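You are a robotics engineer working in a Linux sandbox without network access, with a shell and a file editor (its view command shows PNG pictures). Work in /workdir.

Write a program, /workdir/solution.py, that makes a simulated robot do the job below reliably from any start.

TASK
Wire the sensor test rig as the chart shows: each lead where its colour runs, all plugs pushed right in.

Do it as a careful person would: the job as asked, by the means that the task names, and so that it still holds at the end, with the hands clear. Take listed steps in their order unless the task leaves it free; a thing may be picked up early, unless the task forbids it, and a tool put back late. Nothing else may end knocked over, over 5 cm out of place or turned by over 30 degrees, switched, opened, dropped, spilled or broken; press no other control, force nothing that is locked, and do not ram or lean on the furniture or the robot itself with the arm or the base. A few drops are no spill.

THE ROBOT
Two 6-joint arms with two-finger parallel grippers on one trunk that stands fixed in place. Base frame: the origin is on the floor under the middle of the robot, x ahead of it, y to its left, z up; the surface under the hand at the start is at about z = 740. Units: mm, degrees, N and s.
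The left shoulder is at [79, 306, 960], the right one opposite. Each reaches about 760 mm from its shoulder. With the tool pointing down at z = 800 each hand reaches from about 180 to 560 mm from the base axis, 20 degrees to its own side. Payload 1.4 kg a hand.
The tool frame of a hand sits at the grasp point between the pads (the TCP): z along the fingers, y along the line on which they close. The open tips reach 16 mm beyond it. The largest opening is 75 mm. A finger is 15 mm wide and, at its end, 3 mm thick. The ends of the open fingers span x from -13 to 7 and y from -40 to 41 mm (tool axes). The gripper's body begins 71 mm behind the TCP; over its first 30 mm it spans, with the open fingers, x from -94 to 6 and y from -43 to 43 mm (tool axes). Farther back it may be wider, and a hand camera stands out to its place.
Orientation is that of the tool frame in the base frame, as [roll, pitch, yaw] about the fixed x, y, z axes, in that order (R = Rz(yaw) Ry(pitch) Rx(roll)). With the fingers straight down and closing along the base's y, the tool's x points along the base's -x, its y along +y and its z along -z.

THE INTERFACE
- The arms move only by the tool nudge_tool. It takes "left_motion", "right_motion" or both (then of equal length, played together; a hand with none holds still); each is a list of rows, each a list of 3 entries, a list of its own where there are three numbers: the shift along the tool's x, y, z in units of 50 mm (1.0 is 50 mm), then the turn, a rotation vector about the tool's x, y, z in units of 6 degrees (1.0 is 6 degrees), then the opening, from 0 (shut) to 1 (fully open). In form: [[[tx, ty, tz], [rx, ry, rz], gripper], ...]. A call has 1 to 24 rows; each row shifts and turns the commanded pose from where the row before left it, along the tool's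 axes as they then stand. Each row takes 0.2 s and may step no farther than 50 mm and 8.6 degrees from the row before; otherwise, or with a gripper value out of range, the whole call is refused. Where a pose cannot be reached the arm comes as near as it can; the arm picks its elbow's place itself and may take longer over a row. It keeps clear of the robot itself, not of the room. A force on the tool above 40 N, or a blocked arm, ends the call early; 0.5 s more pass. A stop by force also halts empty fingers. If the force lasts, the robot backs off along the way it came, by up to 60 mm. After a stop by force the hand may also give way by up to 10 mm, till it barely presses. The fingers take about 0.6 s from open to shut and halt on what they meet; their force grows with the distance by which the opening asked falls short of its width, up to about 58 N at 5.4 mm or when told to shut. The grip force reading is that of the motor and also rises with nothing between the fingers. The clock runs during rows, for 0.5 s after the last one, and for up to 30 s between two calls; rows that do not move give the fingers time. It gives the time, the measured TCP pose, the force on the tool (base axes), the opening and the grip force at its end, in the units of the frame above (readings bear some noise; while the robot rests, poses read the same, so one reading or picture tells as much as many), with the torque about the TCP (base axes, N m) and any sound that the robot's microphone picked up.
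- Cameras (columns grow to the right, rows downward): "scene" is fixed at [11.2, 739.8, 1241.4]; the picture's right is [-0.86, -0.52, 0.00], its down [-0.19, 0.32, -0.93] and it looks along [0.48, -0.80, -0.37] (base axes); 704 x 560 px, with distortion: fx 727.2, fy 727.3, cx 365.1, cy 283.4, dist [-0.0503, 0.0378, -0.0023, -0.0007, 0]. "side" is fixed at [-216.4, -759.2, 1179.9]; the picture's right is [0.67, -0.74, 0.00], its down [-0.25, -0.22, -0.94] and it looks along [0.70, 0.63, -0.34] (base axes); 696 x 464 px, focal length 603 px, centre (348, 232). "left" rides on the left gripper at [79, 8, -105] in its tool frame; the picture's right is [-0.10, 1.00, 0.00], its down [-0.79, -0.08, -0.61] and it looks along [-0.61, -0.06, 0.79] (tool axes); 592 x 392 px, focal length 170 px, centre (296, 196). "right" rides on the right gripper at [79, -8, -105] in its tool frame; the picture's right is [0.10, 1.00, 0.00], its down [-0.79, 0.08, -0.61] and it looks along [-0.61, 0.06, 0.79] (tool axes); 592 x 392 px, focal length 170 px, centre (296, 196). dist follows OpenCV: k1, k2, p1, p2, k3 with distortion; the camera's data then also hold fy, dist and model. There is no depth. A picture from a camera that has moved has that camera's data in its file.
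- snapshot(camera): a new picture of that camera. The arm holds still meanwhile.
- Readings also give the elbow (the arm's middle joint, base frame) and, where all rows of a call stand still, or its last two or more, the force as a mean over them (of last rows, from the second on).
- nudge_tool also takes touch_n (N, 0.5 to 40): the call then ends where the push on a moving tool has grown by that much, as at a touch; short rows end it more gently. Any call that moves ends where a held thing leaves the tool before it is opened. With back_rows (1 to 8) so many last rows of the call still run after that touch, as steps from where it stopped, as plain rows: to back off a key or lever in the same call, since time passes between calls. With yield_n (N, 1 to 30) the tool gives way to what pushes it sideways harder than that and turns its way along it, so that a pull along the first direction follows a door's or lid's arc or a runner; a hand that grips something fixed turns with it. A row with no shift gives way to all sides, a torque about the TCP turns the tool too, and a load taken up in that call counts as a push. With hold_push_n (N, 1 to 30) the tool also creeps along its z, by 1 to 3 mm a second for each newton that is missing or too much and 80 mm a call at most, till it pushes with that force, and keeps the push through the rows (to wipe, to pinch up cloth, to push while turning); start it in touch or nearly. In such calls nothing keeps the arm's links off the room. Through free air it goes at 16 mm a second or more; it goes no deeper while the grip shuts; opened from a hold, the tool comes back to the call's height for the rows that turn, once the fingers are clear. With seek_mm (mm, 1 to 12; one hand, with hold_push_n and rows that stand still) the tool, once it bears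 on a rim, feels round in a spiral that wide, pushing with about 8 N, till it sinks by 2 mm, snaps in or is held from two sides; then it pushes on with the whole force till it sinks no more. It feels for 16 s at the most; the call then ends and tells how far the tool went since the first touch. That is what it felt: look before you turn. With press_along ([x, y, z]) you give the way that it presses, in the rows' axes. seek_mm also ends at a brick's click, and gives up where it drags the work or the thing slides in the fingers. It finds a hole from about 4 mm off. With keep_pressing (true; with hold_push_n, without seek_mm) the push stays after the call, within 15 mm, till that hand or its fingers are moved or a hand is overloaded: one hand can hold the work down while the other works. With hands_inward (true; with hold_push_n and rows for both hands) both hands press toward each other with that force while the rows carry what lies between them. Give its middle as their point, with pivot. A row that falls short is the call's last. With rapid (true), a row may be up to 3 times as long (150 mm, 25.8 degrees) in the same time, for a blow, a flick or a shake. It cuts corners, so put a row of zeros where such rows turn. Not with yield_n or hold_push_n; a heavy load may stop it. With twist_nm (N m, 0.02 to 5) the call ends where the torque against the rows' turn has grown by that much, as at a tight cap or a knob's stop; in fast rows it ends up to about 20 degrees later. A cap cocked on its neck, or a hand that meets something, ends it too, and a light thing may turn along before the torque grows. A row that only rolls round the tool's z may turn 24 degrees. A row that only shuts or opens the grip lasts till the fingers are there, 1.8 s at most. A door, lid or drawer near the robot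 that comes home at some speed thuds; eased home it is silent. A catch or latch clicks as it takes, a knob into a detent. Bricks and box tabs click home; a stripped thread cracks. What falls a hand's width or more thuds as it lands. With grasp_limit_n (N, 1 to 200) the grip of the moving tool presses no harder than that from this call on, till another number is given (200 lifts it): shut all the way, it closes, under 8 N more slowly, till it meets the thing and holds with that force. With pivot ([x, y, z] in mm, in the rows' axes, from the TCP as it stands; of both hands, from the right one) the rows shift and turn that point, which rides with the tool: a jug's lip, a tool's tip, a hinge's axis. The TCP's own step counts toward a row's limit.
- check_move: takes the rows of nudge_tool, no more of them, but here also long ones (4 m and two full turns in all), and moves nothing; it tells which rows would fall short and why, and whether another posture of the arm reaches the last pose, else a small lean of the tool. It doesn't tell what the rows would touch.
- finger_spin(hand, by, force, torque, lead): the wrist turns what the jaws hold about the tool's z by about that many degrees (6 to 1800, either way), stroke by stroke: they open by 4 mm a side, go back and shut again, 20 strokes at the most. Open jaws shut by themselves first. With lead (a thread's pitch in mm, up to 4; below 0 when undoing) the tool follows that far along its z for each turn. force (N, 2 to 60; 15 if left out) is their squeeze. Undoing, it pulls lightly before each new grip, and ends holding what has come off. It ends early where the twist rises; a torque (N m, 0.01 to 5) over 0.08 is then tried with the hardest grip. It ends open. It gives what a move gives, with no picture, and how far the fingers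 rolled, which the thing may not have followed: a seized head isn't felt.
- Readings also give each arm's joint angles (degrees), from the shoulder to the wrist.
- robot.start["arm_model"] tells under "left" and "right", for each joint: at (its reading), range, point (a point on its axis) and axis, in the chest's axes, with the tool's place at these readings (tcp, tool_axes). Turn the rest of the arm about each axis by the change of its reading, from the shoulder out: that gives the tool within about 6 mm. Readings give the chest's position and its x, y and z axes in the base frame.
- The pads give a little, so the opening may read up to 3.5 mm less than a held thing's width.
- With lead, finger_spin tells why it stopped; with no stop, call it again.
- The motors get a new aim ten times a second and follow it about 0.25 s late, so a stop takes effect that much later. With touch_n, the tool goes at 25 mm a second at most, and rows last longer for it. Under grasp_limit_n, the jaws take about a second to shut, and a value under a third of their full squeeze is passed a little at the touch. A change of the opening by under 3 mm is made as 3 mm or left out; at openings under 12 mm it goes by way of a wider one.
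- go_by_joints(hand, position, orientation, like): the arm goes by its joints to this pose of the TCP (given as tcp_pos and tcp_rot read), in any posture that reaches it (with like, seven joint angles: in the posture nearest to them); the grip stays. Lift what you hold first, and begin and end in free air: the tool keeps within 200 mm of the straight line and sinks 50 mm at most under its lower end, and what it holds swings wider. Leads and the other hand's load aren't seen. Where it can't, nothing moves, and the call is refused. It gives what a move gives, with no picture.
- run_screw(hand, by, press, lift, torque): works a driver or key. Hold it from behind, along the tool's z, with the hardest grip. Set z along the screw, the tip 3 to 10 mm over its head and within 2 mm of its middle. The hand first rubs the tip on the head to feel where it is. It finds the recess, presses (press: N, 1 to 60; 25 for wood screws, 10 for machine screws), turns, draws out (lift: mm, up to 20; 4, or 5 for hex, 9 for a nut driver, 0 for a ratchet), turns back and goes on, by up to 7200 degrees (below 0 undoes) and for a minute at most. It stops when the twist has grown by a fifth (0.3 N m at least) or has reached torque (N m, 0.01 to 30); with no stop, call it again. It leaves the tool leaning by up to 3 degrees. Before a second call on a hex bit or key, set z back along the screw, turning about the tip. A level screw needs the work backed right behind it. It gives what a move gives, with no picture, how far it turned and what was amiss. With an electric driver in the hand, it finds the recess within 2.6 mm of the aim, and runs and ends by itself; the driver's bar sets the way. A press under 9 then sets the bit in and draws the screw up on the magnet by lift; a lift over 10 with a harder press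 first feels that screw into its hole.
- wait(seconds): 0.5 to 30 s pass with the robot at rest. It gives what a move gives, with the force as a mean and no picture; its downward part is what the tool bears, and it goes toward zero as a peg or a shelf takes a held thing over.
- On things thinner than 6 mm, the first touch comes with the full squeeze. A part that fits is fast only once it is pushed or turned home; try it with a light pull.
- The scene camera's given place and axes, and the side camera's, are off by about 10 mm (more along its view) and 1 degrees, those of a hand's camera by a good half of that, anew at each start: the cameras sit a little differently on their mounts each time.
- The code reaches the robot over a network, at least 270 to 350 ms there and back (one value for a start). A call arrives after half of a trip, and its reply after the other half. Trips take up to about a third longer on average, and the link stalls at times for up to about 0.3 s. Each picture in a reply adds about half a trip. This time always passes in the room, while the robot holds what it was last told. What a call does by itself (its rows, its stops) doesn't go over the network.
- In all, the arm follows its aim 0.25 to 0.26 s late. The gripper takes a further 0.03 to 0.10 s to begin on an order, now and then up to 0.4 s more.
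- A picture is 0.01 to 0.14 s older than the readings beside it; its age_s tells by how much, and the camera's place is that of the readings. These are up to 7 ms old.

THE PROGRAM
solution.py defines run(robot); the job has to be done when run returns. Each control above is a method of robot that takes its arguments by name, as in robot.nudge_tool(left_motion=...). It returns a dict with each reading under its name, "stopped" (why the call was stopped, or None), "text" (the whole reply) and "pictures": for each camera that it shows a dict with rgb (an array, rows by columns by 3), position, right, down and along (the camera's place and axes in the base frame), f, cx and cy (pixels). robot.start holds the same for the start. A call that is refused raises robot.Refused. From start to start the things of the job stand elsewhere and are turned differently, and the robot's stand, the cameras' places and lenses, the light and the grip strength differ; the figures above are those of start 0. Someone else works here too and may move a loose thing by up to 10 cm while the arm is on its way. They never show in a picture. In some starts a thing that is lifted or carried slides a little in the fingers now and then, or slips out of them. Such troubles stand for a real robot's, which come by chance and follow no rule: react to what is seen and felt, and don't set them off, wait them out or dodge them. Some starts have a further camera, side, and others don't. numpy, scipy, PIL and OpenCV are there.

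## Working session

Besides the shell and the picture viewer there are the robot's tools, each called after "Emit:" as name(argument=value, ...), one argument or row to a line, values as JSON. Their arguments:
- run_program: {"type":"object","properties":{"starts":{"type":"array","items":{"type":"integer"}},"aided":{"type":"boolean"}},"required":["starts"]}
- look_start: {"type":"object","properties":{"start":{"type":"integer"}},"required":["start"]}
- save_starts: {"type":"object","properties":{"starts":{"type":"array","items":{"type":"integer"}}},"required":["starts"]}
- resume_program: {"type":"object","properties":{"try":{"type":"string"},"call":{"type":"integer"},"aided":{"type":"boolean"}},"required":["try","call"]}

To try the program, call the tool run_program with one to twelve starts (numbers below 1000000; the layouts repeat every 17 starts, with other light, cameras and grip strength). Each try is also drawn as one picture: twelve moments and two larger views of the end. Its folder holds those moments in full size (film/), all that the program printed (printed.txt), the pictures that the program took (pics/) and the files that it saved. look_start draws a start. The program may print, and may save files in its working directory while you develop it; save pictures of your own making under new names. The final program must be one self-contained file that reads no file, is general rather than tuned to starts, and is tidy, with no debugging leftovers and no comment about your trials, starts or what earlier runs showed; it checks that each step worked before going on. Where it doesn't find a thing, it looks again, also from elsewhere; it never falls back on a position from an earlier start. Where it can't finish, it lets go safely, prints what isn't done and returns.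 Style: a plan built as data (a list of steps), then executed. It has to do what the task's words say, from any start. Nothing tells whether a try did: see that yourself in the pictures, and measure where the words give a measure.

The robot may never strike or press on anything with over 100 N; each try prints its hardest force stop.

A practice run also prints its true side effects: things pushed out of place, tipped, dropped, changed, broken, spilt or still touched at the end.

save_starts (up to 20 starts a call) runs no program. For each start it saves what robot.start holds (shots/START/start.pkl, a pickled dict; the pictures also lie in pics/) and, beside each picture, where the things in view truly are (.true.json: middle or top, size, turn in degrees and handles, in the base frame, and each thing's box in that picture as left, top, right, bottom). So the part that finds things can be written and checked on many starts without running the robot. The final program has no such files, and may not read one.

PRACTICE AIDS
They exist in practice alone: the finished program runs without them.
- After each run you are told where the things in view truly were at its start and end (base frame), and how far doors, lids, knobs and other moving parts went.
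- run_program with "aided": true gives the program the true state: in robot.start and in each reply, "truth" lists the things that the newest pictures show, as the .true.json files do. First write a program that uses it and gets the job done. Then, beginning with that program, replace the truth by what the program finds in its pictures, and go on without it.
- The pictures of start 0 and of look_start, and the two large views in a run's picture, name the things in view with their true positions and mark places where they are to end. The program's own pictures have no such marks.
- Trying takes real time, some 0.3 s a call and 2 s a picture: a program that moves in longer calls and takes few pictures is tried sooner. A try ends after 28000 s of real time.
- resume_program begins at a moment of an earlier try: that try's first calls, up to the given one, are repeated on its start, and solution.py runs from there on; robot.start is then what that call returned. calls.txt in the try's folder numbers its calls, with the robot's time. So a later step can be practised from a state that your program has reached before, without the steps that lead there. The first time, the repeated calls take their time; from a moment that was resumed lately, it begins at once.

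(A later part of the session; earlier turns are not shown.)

View /workdir/pics/z.png

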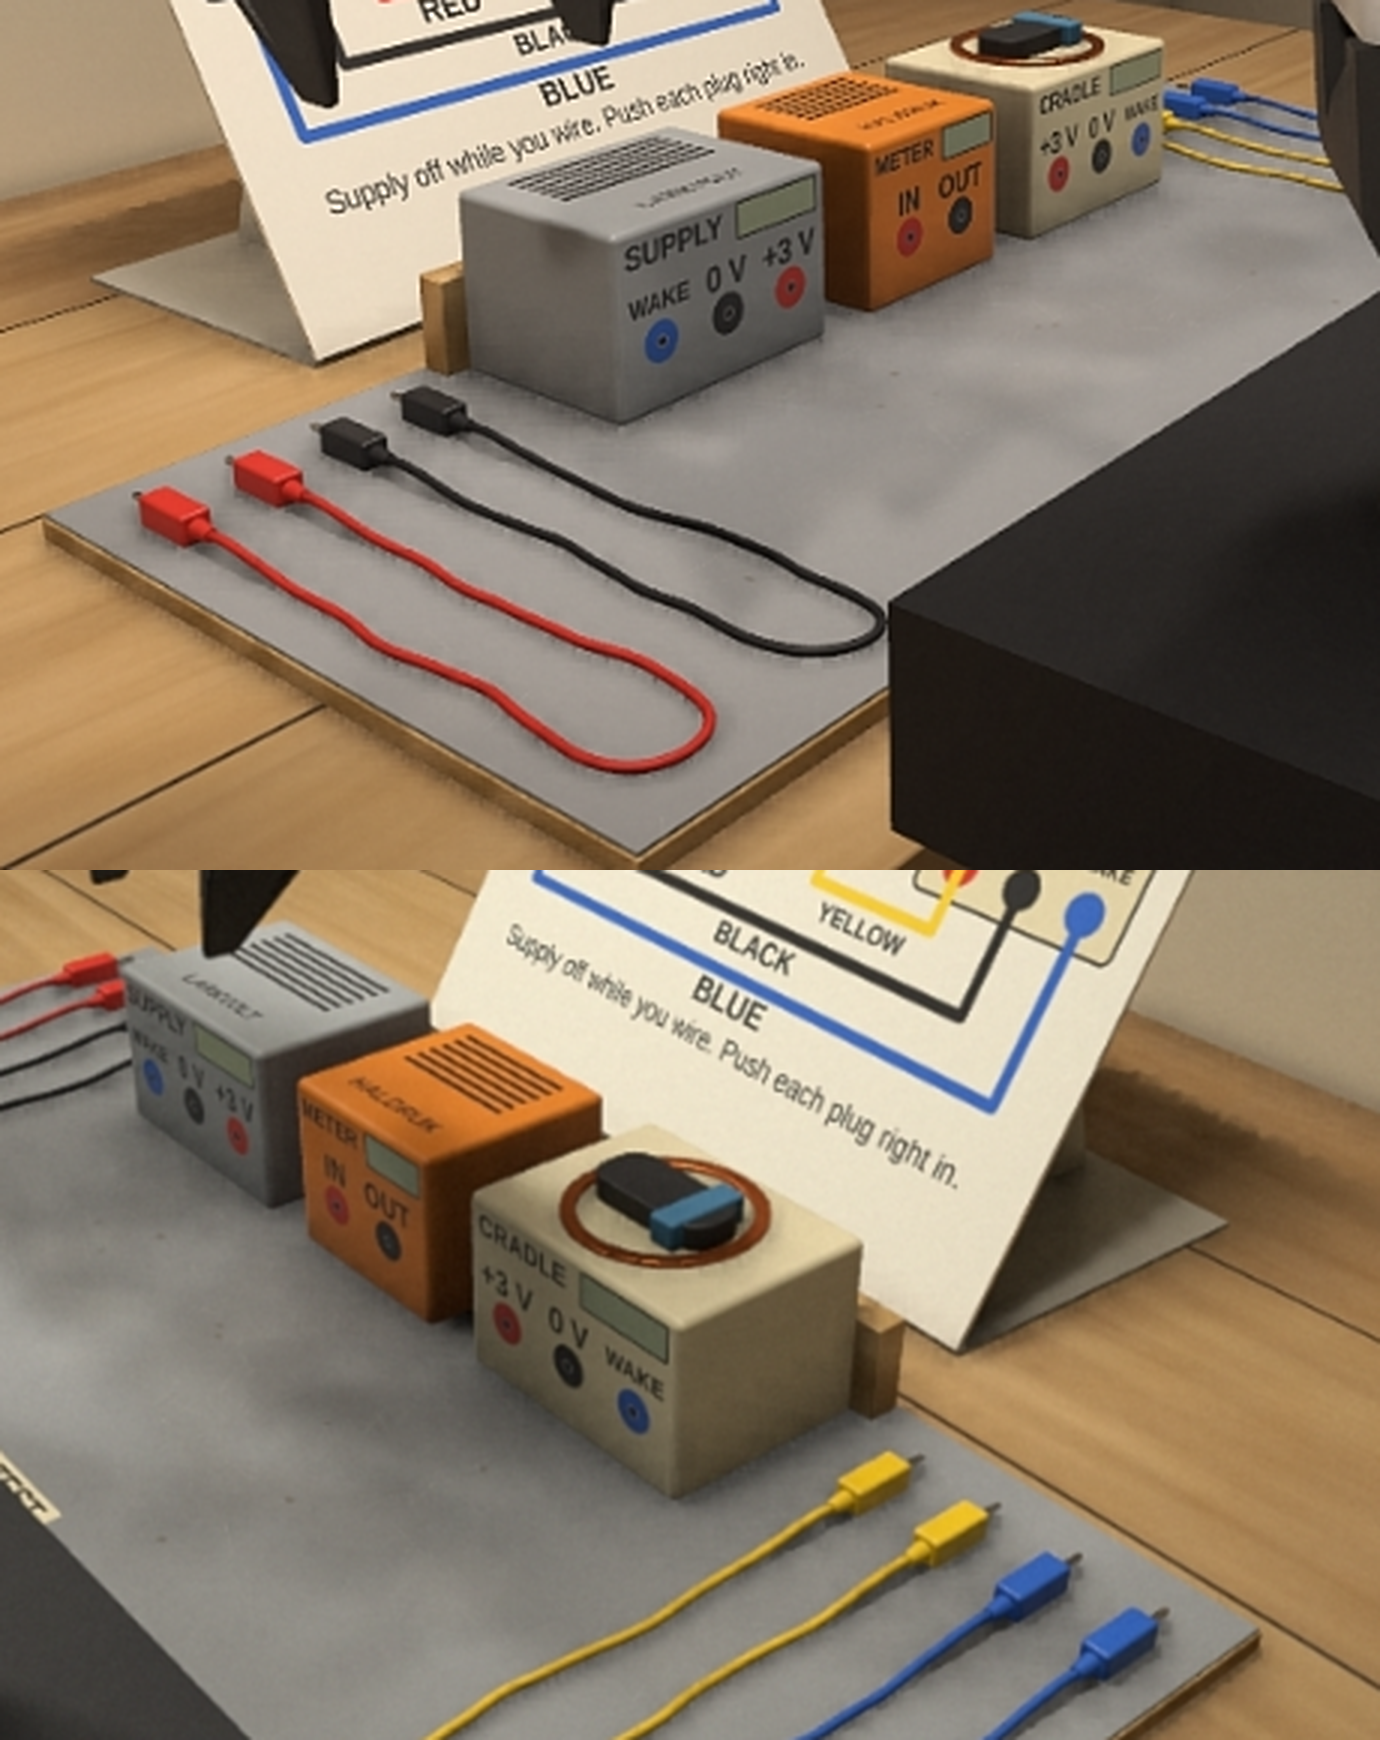

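```bash
mkdir -p /workdir/dev; cd /workdir/dev; cat > kin.py <<'E'
import numpy as np, pickle
from scipy.spatial.transform import Rotation as Rot
def rv(v): return Rot.from_rotvec(v).as_matrix()
def rpy(a): return Rot.from_euler('xyz',a,degrees=True).as_matrix()
class Arm:
    def __init__(s,st,hand):
        m=st['arm_model'][hand]
        s.idx=[0,1,3,4,5,6]
        s.at=np.array(m['at'])[s.idx]; s.rng=np.array(m['range'])[s.idx]
        c=np.array(st['chest position'])
        s.pt=np.array(m['point'])[s.idx]+c; s.ax=np.array(m['axis'])[s.idx]
        s.ax/=np.linalg.norm(s.ax,axis=1)[:,None]
        s.tcp=np.array(m['tcp'])+c; s.R=np.array(m['tool_axes']).T
    def fk(s,q,full=False):
        R=np.eye(3);t=np.zeros(3);P=[];A=[]
        for i in range(6):
            P.append(R@s.pt[i]+t);A.append(R@s.ax[i])
            Ri=rv(s.ax[i]*np.radians(q[i]-s.at[i]))
            t=t+R@(s.pt[i]-Ri@s.pt[i]);R=R@Ri
        p=R@s.tcp+t
        if full: return p,R@s.R,np.array(P),np.array(A)
        return p,R@s.R
    def ik(s,p,R,q=None,it=60):
        q=np.array(s.at if q is None else q,float)
        for _ in range(it):
            p0,R0,P,A=s.fk(q,True)
            e=np.r_[p-p0,200*Rot.from_matrix(R@R0.T).as_rotvec()]
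            if np.abs(e).max()<0.05: break
            J=np.r_[np.cross(A,p0-P).T,200*A.T]
            dq=np.degrees(np.linalg.solve(J.T@J+25*np.eye(6),J.T@e))
            dq*=min(1,20/np.abs(dq).max())
            q=np.clip(q+dq,s.rng[:,0],s.rng[:,1])
        return q,np.linalg.norm(e)
def tool(yaw,tilt):
    t=np.radians(tilt)
    R=np.array([[-np.cos(t),0,np.sin(t)],[0,1,0],[-np.sin(t),0,-np.cos(t)]])
    return rv([0,0,np.radians(yaw)])@R
if __name__=='__main__':
    st=pickle.load(open('../shots/0/start.pkl','rb'))
    a=Arm(st,'left')
    print(a.fk([0,0,90,0,90,0],True))
    for tilt in (0,20,30,40):
      print('tilt',tilt)
      for x in (300,340,390,440,490,540,580):
        row=[]
        for y in range(-400,501,50):
            q,e=a.ik(np.array([x,y,785.]),tool(0,tilt),[-np.degrees(np.arctan2(y-300,x-60)),40,90,40,90,0])
            m=np.minimum(q-a.rng[:,0],a.rng[:,1]-q).min()
            row.append('  . ' if e>1 else '%3d '%m)
        print(x,''.join(row))
      print('   ',''.join('%4d'%y for y in range(-400,501,50)))
    for y in (-300,-200,-100,0,100,200,300):
        print(y,a.ik(np.array([390,y,785.]),tool(0,30),[-np.degrees(np.arctan2(y-300,330)),40,90,40,90,0]))
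E
python3 kin.py
```

```text
(array([ 565.27755738,  299.96645409, 1239.98148365]), array([[-2.65127891e-05, -1.52086736e-04,  1.00004380e+00],
       [ 5.39984519e-05,  1.00003340e+00,  1.36509988e-04],
       [-1.00001151e+00,  3.32039055e-05, -3.46061809e-05]]), array([[  60.        ,  299.9       ,  919.1       ],
       [  80.01713758,  299.8351696 ,  960.        ],
       [  80.01232593,  299.90745072, 1223.9808227 ],
       [ 324.99376288,  299.8689176 , 1283.98118993],
       [ 398.94406047,  299.90368777, 1323.44715346],
       [ 434.30354135,  299.95110229, 1284.03947828]]), array([[ 0.00000000e+00,  0.00000000e+00, -1.00000000e+00],
       [-1.11961131e-04,  9.99999994e-01,  0.00000000e+00],
       [-1.11961131e-04,  9.99999994e-01,  1.17354326e-18],
       [-1.11961131e-04,  9.99999994e-01,  1.57469560e-18],
       [-1.90394333e-05, -9.48132359e-05,  9.99999995e-01],
       [-9.99999990e-01, -1.36504007e-04,  3.46046647e-05]]))
tilt 0
300   .   .   .   .   .   6  27  36  42  47  51  54  49  45  44  45  49  54  51 
340   .   .   .   .   .   .  19  30  38  43  47  50  52  53  54  53  52  50  47 
390   .   .   .   .   .   .   .  20  30  36  41  44  46  48  48  48  46  44  41 
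440   .   .   .   .   .   .   .   .  17  27  32  36  39  40  41  40  39  36  32 
490   .   .   .   .   .   .   .   .   .   .  19  25  29  30  31  30  29  25  19 
540   .   .   .   .   .   .   .   .   .   .   .   .   4  13  14  13   4   .   . 
580   .   .   .   .   .   .   .   .   .   .   .   .   .   .   .   .   .   .   . 
    -400-350-300-250-200-150-100 -50   0  50 100 150 200 250 300 350 400 450 500
tilt 20
300   .   .   .   .   .  35  46  55  62  53  44  36  29  25  24  25  29  36  44 
340   .   .   .   .   .  31  44  53  60  61  51  44  38  35  33  35  38  44  51 
390   .   .   .   .   .   .  39  49  56  62  62  55  50  47  46  47  50  55  62 
440   .   .   .   .   .   .  28  42  51  58  63  67  63  60  59  60  63  67  63 
490   .   .   .   .   .   .   .  30  43  51  56  61  63  65  66  65  63  61  56 
540   .   .   .   .   .   .   .   .  17  40  47  52  55  57  58  57  55  52  47 
580   .   .   .   .   .   .   .   .   .   .  36  43  47  49  50  49  47  43  35 
    -400-350-300-250-200-150-100 -50   0  50 100 150 200 250 300 350 400 450 500
tilt 30
300   .   .   .   .  28  44  55  60  58  46  36  27  20  16  14  16  20  27  36 
340   .   .   .   .   .  43  54  63  64  52  43  34  28  24  23  24  28  34  43 
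390   .   .   .   .   .  38  52  61  66  62  52  45  39  36  35  36  39  45  52 
440   .   .   .   .   .   .  47  57  66  70  64  57  51  48  47  48  51  57  64 
490   .   .   .   .   .   .  28  51  60  67  73  70  65  62  61  62  65  70  73 
540   .   .   .   .   .   .   .  27  52  60  66  71  74  76  76  76  74  71  66 
580   .   .   .   .   .   .   .   .  25  50  59  64  67  69  69  69  67  64  59 
    -400-350-300-250-200-150-100 -50   0  50 100 150 200 250 300 350 400 450 500
tilt 40
300   .   .   .   .  39  50  51  52  52  40  29  19  11   6   4   6  12  19  29 
340   .   .   .   .  37  52  53  54  56  45  34  26  19  15  13  15  19  26  35 
390   .   .   .   .   .  52  55  56  58  53  43  35  30  26  25  26  30  35  43 
440   .   .   .   .   .  44  57  59  61  63  54  46  41  38  37  38  41  46  54 
490   .   .   .   .   .   .  53  61  63  66  65  58  54  51  49  51  54  59  65 
540   .   .   .   .   .   .  21  54  62  68  71  72  67  64  63  64  67  72  71 
580   .   .   .   .   .   .   .  31  54  61  66  70  72  74  74  74  72  70  66 
    -400-350-300-250-200-150-100 -50   0  50 100 150 200 250 300 350 400 450 500
-300 (array([ 64.52152103,  86.21130546,  10.        ,  65.76998374,
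       116.56673162,  59.83899526]), np.float64(101.76384821497979))
-200 (array([ 60.30783516,  79.36826479,  22.        ,  62.09951852,
       115.70656344,  56.46778521]), np.float64(22.59156922534588))
-100 (array([ 54.53146547,  53.95432587,  71.7301373 ,  35.78781689,
       114.02722371,  50.55166407]), np.float64(0.05496793504638164))
0 (array([ 46.46743173,  37.95554776, 101.84539359,  18.51053165,
       111.2490589 ,  42.3463147 ]), np.float64(0.0011211920080787018))
100 (array([ 35.05411971,  26.54870137, 122.18108106,   5.97129794,
       106.68425851,  31.279321  ]), np.float64(0.00033365539753049244))
200 (array([ 19.32479531,  18.8305763 , 135.16580312,  -2.58114708,
        99.51897076,  16.889645  ]), np.float64(0.0028168658338525434))
300 (array([-1.31723627e-02,  1.59650526e+01,  1.39783479e+02, -5.75022490e+00,
        8.99883548e+01, -1.44645348e-02]), np.float64(0.00874511475784176))
```

```bash
cd /workdir; cat > dev/lib0.py <<'E'
import numpy as np, pickle, time
from scipy.spatial.transform import Rotation as Rot
def rv(v): return Rot.from_rotvec(v).as_matrix()
def rpy(a): return Rot.from_euler('xyz',a,degrees=True).as_matrix()
def tool(yaw,tilt):
    t=np.radians(tilt)
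    R=np.array([[-np.cos(t),0,np.sin(t)],[0,1,0],[-np.sin(t),0,-np.cos(t)]])
    return rv([0,0,np.radians(yaw)])@R
LOG=[]
class Bot:
    def __init__(s,robot):
        s.r=robot; s.last=robot.start; s.cmd={}; s.g={}
        for h in ('left','right'):
            s.cmd[h]=s.pose(h); s.g[h]=s.last[h+'_gripper_width']/75
        s.log('start',robot.start)
    def log(s,tag,r):
        LOG.append((tag,dict(r),{h:s.cmd[h] for h in s.cmd}))
    def save(s): pickle.dump(LOG,open('log.pkl','wb'))
    def pose(s,h): return np.array(s.last[h+'_tcp_pos']),rpy(s.last[h+'_tcp_rot'])
    def rows(s,h,p,R,g=None,step=30,rstep=6,n=None):
        p0,R0=s.cmd[h]; p=np.array(p,float)
        if g is not None: s.g[h]=g
        w=Rot.from_matrix(R0.T@R).as_rotvec()
        n=n or int(max(1,np.ceil(np.linalg.norm(p-p0)/step),np.ceil(np.degrees(np.linalg.norm(w))/rstep)))
        out=[];Rc=R0
        for i in range(n):
            out.append([list(Rc.T@(p-p0)/n/50),list(np.degrees(w)/n/6),float(min(1,s.g[h]))]); Rc=Rc@rv(w/n)
        s.cmd[h]=(p,R)
        return out
    def move(s,h,p,R=None,g=None,step=30,n=None,still=0,tag='move',**kw):
        R=s.cmd[h][1] if R is None else R
        rows=s.rows(h,p,R,g,step,n=n)+[[[0,0,0],[0,0,0],float(min(1,s.g[h]))]]*still
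        t=time.time()
        s.last=s.r.nudge_tool(**{h+'_motion':rows},**kw)
        s.log(tag,s.last); s.show(h,tag,t)
        return s.last
    def show(s,h,tag,t=None):
        p,R=s.pose(h); r=s.last
        print(tag,h,'t',r['clock'],'cmd',s.cmd[h][0].round(1),'err',(p-s.cmd[h][0]).round(1),np.degrees(Rot.from_matrix(R@s.cmd[h][1].T).as_rotvec()).round(1),'F',r[h+'_contact_force'],'w',r[h+'_gripper_width'],r[h+'_grip_force'],r['stopped'],list(r.get('pictures',{})),'rt %.1f'%(time.time()-t) if t else '')
    def snap(s,c,tag='snap'):
        r=s.r.snapshot(camera=c); s.log(tag,r); return r
E
cat dev/lib0.py > solution.py; cat >> solution.py <<'E'
def run(robot):
    b=Bot(robot)
    R=tool(0,30)
    r=b.move('left',[330,265,900],R,0.45); print(r['text']); print(r.keys())
    b.move('right',[330,-250,900],R,0.45)
    r=b.snap('left'); print(r['text']); print(r.keys())
    b.move('left',[440,245,820])
    b.move('left',[440,245,820],n=1)
    b.move('left',[440,245,820],n=1)
    for i in range(4):
        b.move('left',[440,245+i+1,820],n=1)
    for i in range(4):
        b.move('left',[440,249,820+i+1],n=1)
    b.move('left',[330,135,830])
    b.move('left',[340,135,785])
    b.move('left',[365,135,785])
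    b.snap('scene');b.snap('side');b.snap('right')
    b.move('right',[330,-155,800])
    b.snap('scene');b.snap('side');b.snap('right')
    print(robot.wait(seconds=0.5)['text'])
    print(robot.check_move(left_motion=[[[0,-10,0],[0,0,0],0.5]])['text'])
    b.save()
E
```

```text
(no output)
```

Emit:
run_program(
  starts=[2],
  aided=true,
)

```text
start 2: the program ran to its end; ended at 28 s after 26 calls; force stops 0; side effects: rig supply is still touched; picture: runs/002_start2/film.png
truly, at the start (base frame, mm): red test lead middle [332.0, 345.0, 754.0]; red test plug middle [477.0, 365.0, 757.0], turned 90.0 degrees; red test plug middle [477.0, 325.0, 757.0], turned 90.0 degrees; black test lead middle [332.0, 265.0, 754.0]; black test plug middle [477.0, 285.0, 757.0], turned 90.0 degrees; black test plug middle [477.0, 245.0, 757.0], turned 90.0 degrees; yellow test lead middle [333.0, -285.0, 754.0]; yellow test plug middle [478.0, -265.0, 757.0], turned 90.0 degrees; yellow test plug middle [478.0, -305.0, 757.0], turned 90.0 degrees; blue test lead middle [332.0, -365.0, 754.0]; blue test plug middle [478.0, -345.0, 757.0], turned 90.0 degrees; blue test plug middle [478.0, -385.0, 757.0], turned 90.0 degrees; sensor cradle middle [460.0, -155.0, 800.0], turned -90.0 degrees; current meter middle [460.0, -10.0, 793.0], turned -90.0 degrees; grey parts board middle [365.0, -10.0, 768.0], turned -90.0 degrees; bench supply middle [460.0, 135.0, 793.0], turned -90.0 degrees
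truly, at the end (base frame, mm): red test lead middle [332.0, 345.0, 753.0]; red test plug middle [478.0, 365.0, 757.0], turned 90.0 degrees; red test plug middle [478.0, 325.0, 757.0], turned 90.0 degrees; black test lead middle [332.0, 265.0, 753.0]; black test plug middle [478.0, 285.0, 757.0], turned 90.0 degrees; black test plug middle [478.0, 245.0, 757.0], turned 90.0 degrees; yellow test lead middle [333.0, -285.0, 753.0]; yellow test plug middle [478.0, -265.0, 757.0], turned 90.0 degrees; yellow test plug middle [478.0, -305.0, 757.0], turned 90.0 degrees; blue test lead middle [332.0, -365.0, 753.0]; blue test plug middle [478.0, -345.0, 757.0], turned 90.0 degrees; blue test plug middle [478.0, -385.0, 757.0], turned 90.0 degrees; bench supply middle [442.0, 118.0, 793.0], turned -70.0 degrees; sensor cradle middle [460.0, -155.0, 800.0], turned -90.0 degrees; grey parts board middle [365.0, -10.0, 768.0], turned -90.0 degrees; current meter middle [460.0, -10.0, 793.0], turned -90.0 degrees
. 245. 820.] err [-3.2  0.4  1. ] [-0.2  0.5 -0.4] F [-3.7, 1.9, 0.2] w 33.5 0.1 None [] rt 0.5
move left t 9.8 cmd [440. 246. 820.] err [-3.1 -0.2  1.1] [-0.2  0.5 -0.4] F [-4.1, 0.9, 0.9] w 33.5 0.0 None [] rt 0.5
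move left t 10.8 cmd [440. 247. 820.] err [-2.6 -0.7  1.2] [-0.2  0.4 -0.3] F [-2.8, 0.8, 1.2] w 33.5 0.0 None [] rt 0.6
move left t 11.9 cmd [440. 248. 820.] err [-2.4 -0.9  1.2] [-0.2  0.4 -0.2] F [-2.2, 0.1, 0.8] w 33.5 0.0 None [] rt 0.7
move left t 13.0 cmd [440. 249. 820.] err [-2.3 -1.5  1.2] [-0.2  0.4 -0.2] F [-1.2, -0.1, 0.7] w 33.5 0.1 None [] rt 0.9
move left t 14.1 cmd [440. 249. 821.] err [-2.3 -1.4  0.3] [-0.2  0.4 -0.2] F [0.1, -0.9, 0.9] w 33.5 0.0 None [] rt 0.6
move left t 15.1 cmd [440. 249. 822.] err [-2.4 -1.4 -0.6] [-0.2  0.4 -0.2] F [-0.1, -0.6, -1.5] w 33.5 0.0 None [] rt 0.5
move left t 16.1 cmd [440. 249. 823.] err [-2.3 -1.5 -1.7] [-0.2  0.4 -0.2] F [-2.1, 0.5, -0.2] w 33.5 0.0 None [] rt 0.6
move left t 17.1 cmd [440. 249. 824.] err [-2.3 -1.4 -2.5] [-0.2  0.4 -0.2] F [-1.9, -0.4, -2.0] w 33.5 0.0 None [] rt 0.5
move left t 19.2 cmd [330. 135. 830.] err [6.3 5.9 1.4] [ 1.8 -1.   0.3] F [2.1, -2.5, -0.1] w 33.5 0.1 None [] rt 1.9
move left t 20.4 cmd [340. 135. 785.] err [ 2.7 -0.1  5.4] [-0.3 -0.5 -0.1] F [-0.4, -2.2, 3.2] w 33.5 0.1 None [] rt 0.5
move left t 21.5 cmd [365. 135. 785.] err [-19.5   4.8   1.9] [ 1.3  2.7 -0.6] F [-14.9, 1.4, 8.6] w 33.4 0.0 None [] rt 1.1
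move right t 24.8 cmd [ 330. -155.  800.] err [-5.2  0.   2.2] [0.3 0.3 0.3] F [-1.7, -4.1, 2.4] w 33.3 0.1 None [] rt 1.9
clock: 27.6
left_tcp_pos: [345.6, 139.8, 787.0]
left_tcp_rot: [178.6, 27.2, 178.7]
left_contact_force: [-11.3, 1.2, 8.0]
left_mean force: [-11.57, 0.79, 8.0]
left_moment: [0.18, -0.78, 0.24]
left_gripper_width: 33.4
left_grip_force: 0.1
left_joint angles: [33.3, 17.8, 0.0, 134.2, 5.2, 105.2, 29.3]
left_elbow: [143.9, 245.0, 1211.2]
right_tcp_pos: [324.8, -154.9, 802.2]
right_tcp_rot: [179.7, 29.6, -179.8]
right_contact_force: [-1.1, -1.5, 1.6]
right_mean force: [-1.25, -1.85, 1.55]
right_moment: [-0.03, 0.05, 0.04]
right_gripper_width: 33.3
right_grip_force: 0.2
right_joint angles: [33.2, 8.9, 0.0, 142.2, 3.2, 105.4, 29.4]
right_elbow: [110.9, -267.1, 1220.9]
chest position: [-0.4, 0.0, 960.0]
chest axes: [[1.0, 0.0, 0.0003], [0.0, 1.0, 0.0001], [-0.0003, -0.0001, 1.0]]
left hand would fall short: row 1 (row 1: the arm would meet the other arm; short by 360.0 mm and 0.0 degrees; no clear posture reaches the last pose from here)
```

```bash
cd /workdir; ls -R runs/002_start2 | head -70; head -70 runs/002_start2/printed.txt; cat runs/002_start2/calls.txt | cut -c1-200 | head -30
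```

```text
runs/002_start2:
calls.txt
film
film.png
log.pkl
pics
printed.txt
solution.py

runs/002_start2/film:
00_0s.png
01_7s.png
02_7s.png
03_12s.png
04_12s.png
05_17s.png
06_17s.png
07_22s.png
08_22s.png
09_25s.png
10_25s.png
11_28s.png

runs/002_start2/pics:
000_left.json
000_left.png
000_right.json
000_right.png
000_scene.json
000_scene.png
000_side.json
000_side.png
003_left.json
003_left.png
021_scene.json
021_scene.png
022_side.json
022_side.png
023_right.json
023_right.png
025_scene.json
025_scene.png
026_side.json
026_side.png
027_right.json
027_right.png
move left t 2.3 cmd [330. 265. 900.] err [ 0.8 -0.2  1.9] [-0.3  0.4 -0.2] F [4.3, -0.5, 2.6] w 33.5 0.1 None [] rt 1.1
clock: 2.3
left_tcp_pos: [330.8, 264.8, 901.9]
left_tcp_rot: [-179.7, 29.6, 179.9]
left_contact_force: [4.3, -0.5, 2.6]
left_moment: [-0.01, 0.11, -0.02]
left_gripper_width: 33.5
left_grip_force: 0.1
left_joint angles: [8.6, -14.2, 0.0, 137.3, 27.6, 94.0, 7.4]
left_elbow: [16.1, 307.0, 1216.0]
right_tcp_pos: [303.0, -138.9, 1004.4]
right_tcp_rot: [179.2, 0.2, -179.9]
right_contact_force: [0.4, 0.7, -0.1]
right_moment: [-0.02, 0.0, 0.01]
right_gripper_width: 75.0
right_grip_force: 0.1
right_joint angles: [29.0, 12.3, 0.0, 85.3, 81.9, 89.4, 29.0]
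right_elbow: [127.1, -263.0, 1218.0]
left joints allow a turn about the tool's z of: [130.0, -110.0]
chest position: [-0.1, 0.0, 960.0]
chest axes: [[1.0, 0.0, 0.0], [0.0, 1.0, 0.0], [0.0, 0.0, 1.0]]
dict_keys(['stopped', 'text', 'clock', 'left_tcp_pos', 'left_tcp_rot', 'left_contact_force', 'left_moment', 'left_gripper_width', 'left_grip_force', 'left_joint angles', 'left_elbow', 'right_tcp_pos', 'right_tcp_rot', 'right_contact_force', 'right_moment', 'right_gripper_width', 'right_grip_force', 'right_joint angles', 'right_elbow', "left joints allow a turn about the tool's z of", 'chest position', 'chest axes', 'truth', 'pictures'])
move right t 4.3 cmd [ 330. -250.  900.] err [0.2 3.3 2. ] [0.2 0.5 0.3] F [1.8, 2.7, 1.7] w 33.3 0.1 None [] rt 1.5
taken
dict_keys(['stopped', 'text', 'taken', 'truth', 'pictures'])
move left t 6.7 cmd [440. 245. 820.] err [-3.4  0.4  0.9] [-0.2  0.5 -0.4] F [-6.0, 1.3, 1.9] w 33.5 0.0 None [] rt 0.9
move left t 7.8 cmd [440. 245. 820.] err [-3.3  0.4  1. ] [-0.2  0.5 -0.4] F [-3.7, 0.8, 2.1] w 33.5 0.1 None [] rt 0.9
move left t 8.8 cmd [440. 245. 820.] err [-3.2  0.4  1. ] [-0.2  0.5 -0.4] F [-3.7, 1.9, 0.2] w 33.5 0.1 None [] rt 0.5
move left t 9.8 cmd [440. 246. 820.] err [-3.1 -0.2  1.1] [-0.2  0.5 -0.4] F [-4.1, 0.9, 0.9] w 33.5 0.0 None [] rt 0.5
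move left t 10.8 cmd [440. 247. 820.] err [-2.6 -0.7  1.2] [-0.2  0.4 -0.3] F [-2.8, 0.8, 1.2] w 33.5 0.0 None [] rt 0.6
move left t 11.9 cmd [440. 248. 820.] err [-2.4 -0.9  1.2] [-0.2  0.4 -0.2] F [-2.2, 0.1, 0.8] w 33.5 0.0 None [] rt 0.7
move left t 13.0 cmd [440. 249. 820.] err [-2.3 -1.5  1.2] [-0.2  0.4 -0.2] F [-1.2, -0.1, 0.7] w 33.5 0.1 None [] rt 0.9
move left t 14.1 cmd [440. 249. 821.] err [-2.3 -1.4  0.3] [-0.2  0.4 -0.2] F [0.1, -0.9, 0.9] w 33.5 0.0 None [] rt 0.6
move left t 15.1 cmd [440. 249. 822.] err [-2.4 -1.4 -0.6] [-0.2  0.4 -0.2] F [-0.1, -0.6, -1.5] w 33.5 0.0 None [] rt 0.5
move left t 16.1 cmd [440. 249. 823.] err [-2.3 -1.5 -1.7] [-0.2  0.4 -0.2] F [-2.1, 0.5, -0.2] w 33.5 0.0 None [] rt 0.6
move left t 17.1 cmd [440. 249. 824.] err [-2.3 -1.4 -2.5] [-0.2  0.4 -0.2] F [-1.9, -0.4, -2.0] w 33.5 0.0 None [] rt 0.5
move left t 19.2 cmd [330. 135. 830.] err [6.3 5.9 1.4] [ 1.8 -1.   0.3] F [2.1, -2.5, -0.1] w 33.5 0.1 None [] rt 1.9
move left t 20.4 cmd [340. 135. 785.] err [ 2.7 -0.1  5.4] [-0.3 -0.5 -0.1] F [-0.4, -2.2, 3.2] w 33.5 0.1 None [] rt 0.5
move left t 21.5 cmd [365. 135. 785.] err [-19.5   4.8   1.9] [ 1.3  2.7 -0.6] F [-14.9, 1.4, 8.6] w 33.4 0.0 None [] rt 1.1
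move right t 24.8 cmd [ 330. -155.  800.] err [-5.2  0.   2.2] [0.3 0.3 0.3] F [-1.7, -4.1, 2.4] w 33.3 0.1 None [] rt 1.9
clock: 27.6
left_tcp_pos: [345.6, 139.8, 787.0]
left_tcp_rot: [178.6, 27.2, 178.7]
left_contact_force: [-11.3, 1.2, 8.0]
left_mean force: [-11.57, 0.79, 8.0]
left_moment: [0.18, -0.78, 0.24]
left_gripper_width: 33.4
left_grip_force: 0.1
left_joint angles: [33.3, 17.8, 0.0, 134.2, 5.2, 105.2, 29.3]
left_elbow: [143.9, 245.0, 1211.2]
right_tcp_pos: [324.8, -154.9, 802.2]
right_tcp_rot: [179.7, 29.6, -179.8]
right_contact_force: [-1.1, -1.5, 1.6]
right_mean force: [-1.25, -1.85, 1.55]
right_moment: [-0.03, 0.05, 0.04]
right_gripper_width: 33.3
right_grip_force: 0.2
right_joint angles: [33.2, 8.9, 0.0, 142.2, 3.2, 105.4, 29.4]
right_elbow: [110.9, -267.1, 1220.9]
chest position: [-0.4, 0.0, 960.0]
chest axes: [[1.0, 0.0, 0.0003], [0.0, 1.0, 0.0001], [-0.0003, -0.0001, 1.0]]
left hand would fall short: row 1 (row 1: the arm would meet the other arm; short by 360.0 mm and 0.0 degrees; no clear posture reaches the last pose from here)
1 2.3 s nudge_tool
2 4.3 s nudge_tool
3 4.8 s snapshot
4 6.7 s nudge_tool
5 7.8 s nudge_tool
6 8.8 s nudge_tool
7 9.8 s nudge_tool
8 10.8 s nudge_tool
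9 11.9 s nudge_tool
10 13.0 s nudge_tool
11 14.1 s nudge_tool
12 15.1 s nudge_tool
13 16.1 s nudge_tool
14 17.1 s nudge_tool
15 19.2 s nudge_tool
16 20.4 s nudge_tool
17 21.5 s nudge_tool
18 21.8 s snapshot
19 22.3 s snapshot
20 22.8 s snapshot
21 24.8 s nudge_tool
22 25.1 s snapshot
23 25.6 s snapshot
24 26.1 s snapshot
25 27.6 s wait
26 27.9 s check_move
```

View /workdir/runs/002_start2/film.png

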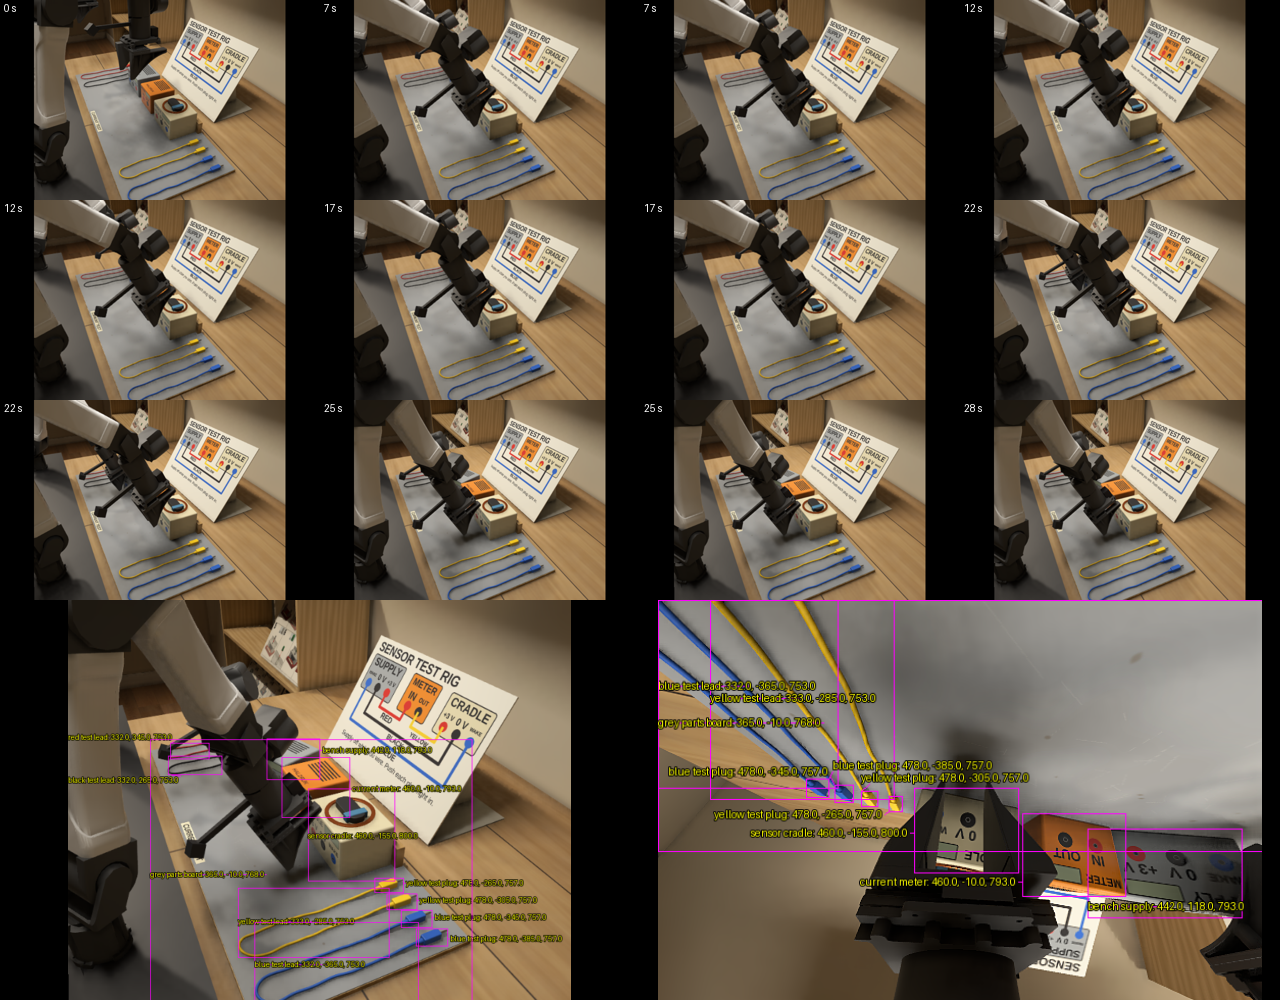

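```bash
cd /workdir; python3 - <<'E'
from PIL import Image
d='runs/002_start2/pics/'
ims=[Image.open(d+n).convert('RGB') for n in ['003_left.png','023_right.png','027_right.png','025_scene.png']]
M=Image.new('RGB',(1184*2,784*2))
for i,im in enumerate(ims):
    if i==3: im=im.crop((100,130,500,400))
    M.paste(im.resize((1184,784),Image.LANCZOS),((i%2)*1184,(i//2)*784))
M.resize((1776,1176),Image.LANCZOS).save('pics/z.png')
E
```

```text
(no output)
```

View /workdir/pics/z.png

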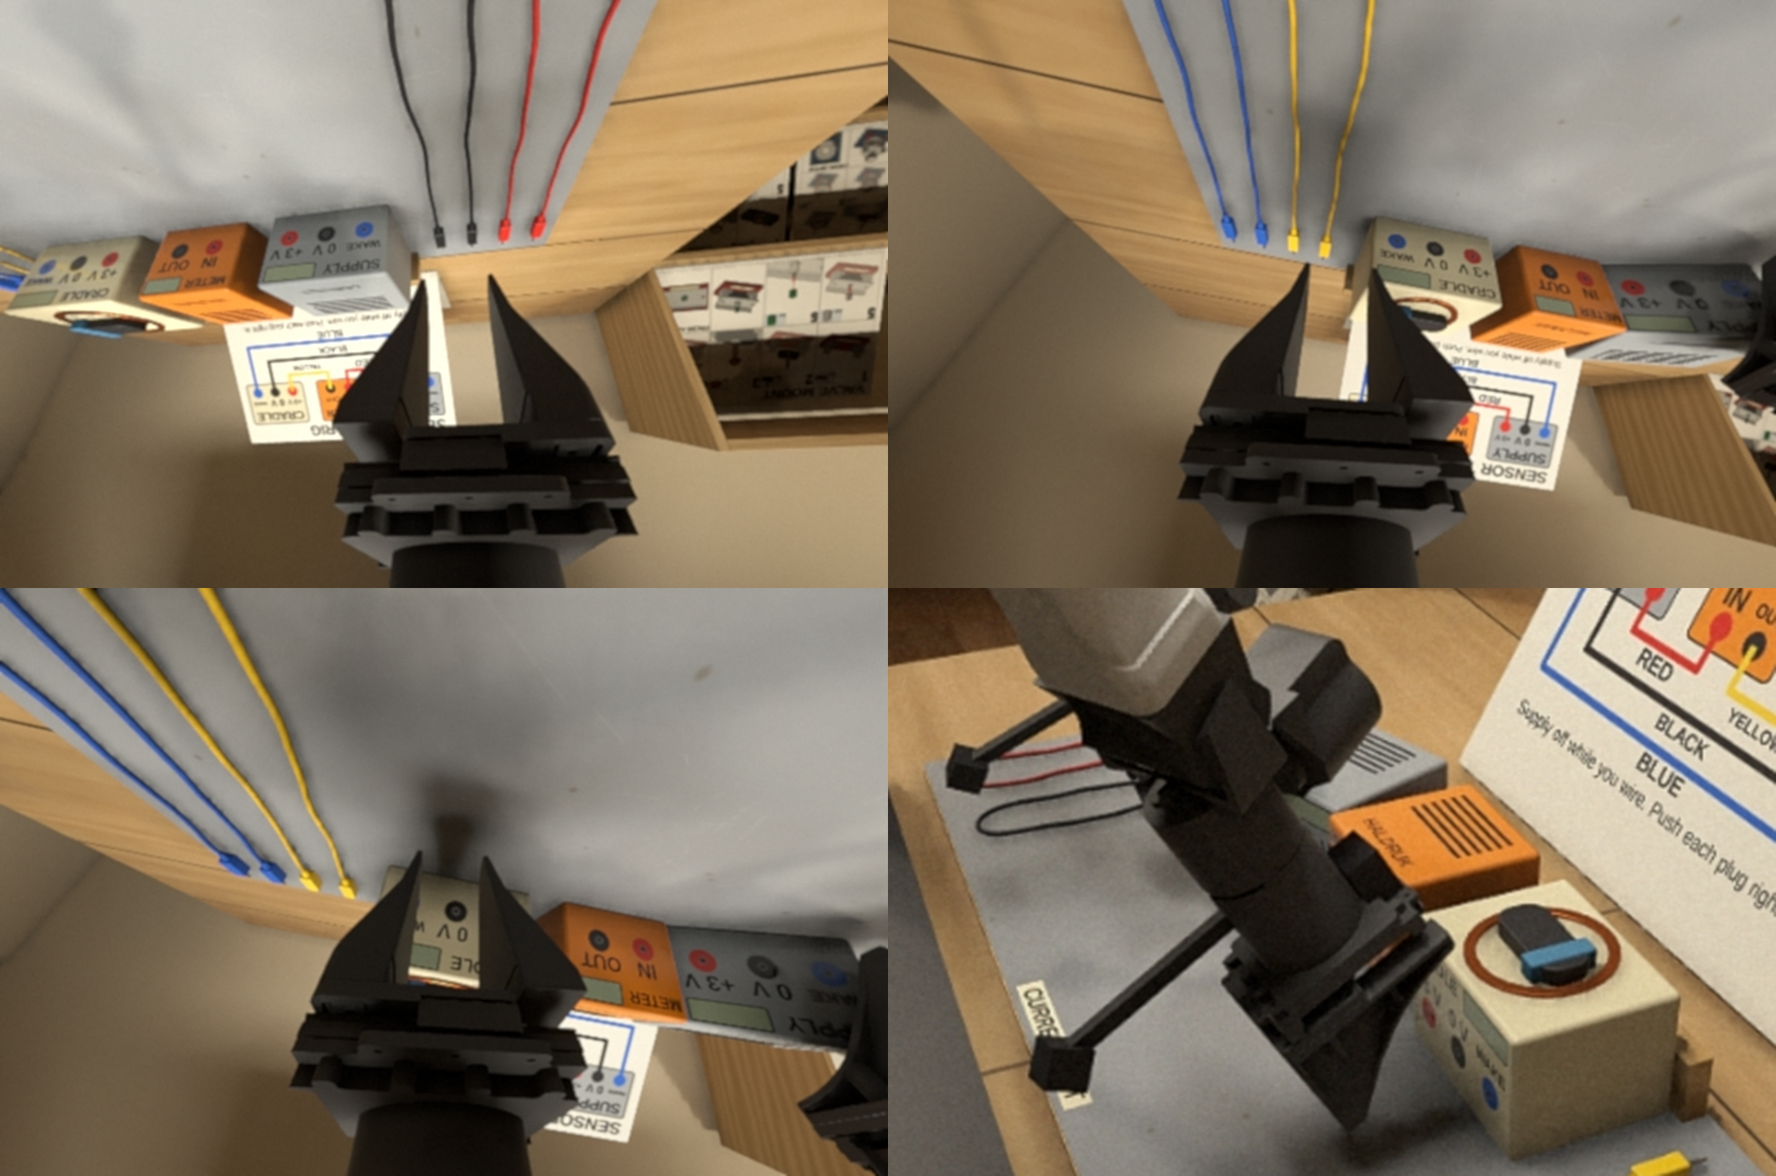

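```bash
cd /workdir; cat > dev/vis0.py <<'E'
import numpy as np, cv2, json, pickle
from scipy.spatial.transform import Rotation as Rot
from scipy.optimize import least_squares
def camRt(p): return np.array([p['right'],p['down'],p['along']],float).T, np.array(p['position'],float)
def proj(p,X,R=None,t=None):
    if R is None: R,t=camRt(p)
    Xc=(np.atleast_2d(X)-t)@R
    x=Xc[:,0]/Xc[:,2];y=Xc[:,1]/Xc[:,2]
    if p.get('dist') is not None:
        k1,k2,p1,p2,k3=p['dist'];r2=x*x+y*y;s=1+k1*r2+k2*r2*r2+k3*r2**3
        x,y=x*s+2*p1*x*y+p2*(r2+2*x*x),y*s+p1*(r2+2*y*y)+2*p2*x*y
    return np.c_[p['f']*x+p['cx'],p.get('fy',p['f'])*y+p['cy']]
def rect(p,O,U,V,w,h,sc,R=None,t=None):
    u,v=np.meshgrid((np.arange(w*sc)+.5)/sc,(np.arange(h*sc)+.5)/sc)
    X=np.array(O)+u[...,None]*np.array(U)+v[...,None]*np.array(V)
    m=proj(p,X.reshape(-1,3),R,t).reshape(*u.shape,2).astype(np.float32)-0.5
    return cv2.remap(p['rgb'],m[...,0],m[...,1],cv2.INTER_CUBIC)
E
cd dev; python3 - <<'E'
from vis0 import *
L=pickle.load(open('../runs/002_start2/log.pkl','rb'))
out=[]
for tag,r,c in L:
    for n,p in r.get('pictures',{}).items():
        if tag=='snap' and n in('left','right'):
            out.append(rect(p,[410,230,860],[0,-1,0],[0,0,-1],480,130,3))
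for s,(x,y) in {3:(460,40),4:(411,-93),14:(432,-153)}.items():
    st=pickle.load(open(f'../shots/{s}/start.pkl','rb'))
    out.append(rect(st['pictures']['scene'],[x,y+240,860],[0,-1,0],[0,0,-1],480,130,3))
for o in out:
    for yc,w in((145,130),(0,100),(-145,130)):
        cv2.rectangle(o,(int((240-yc-w/2)*3),(860-836)*3),(int((240-yc+w/2)*3),(860-751)*3),(0,255,0),1)
cv2.imwrite('../pics/z.png',np.vstack(out[:5])[...,::-1])
E
```

```text
(no output)
```

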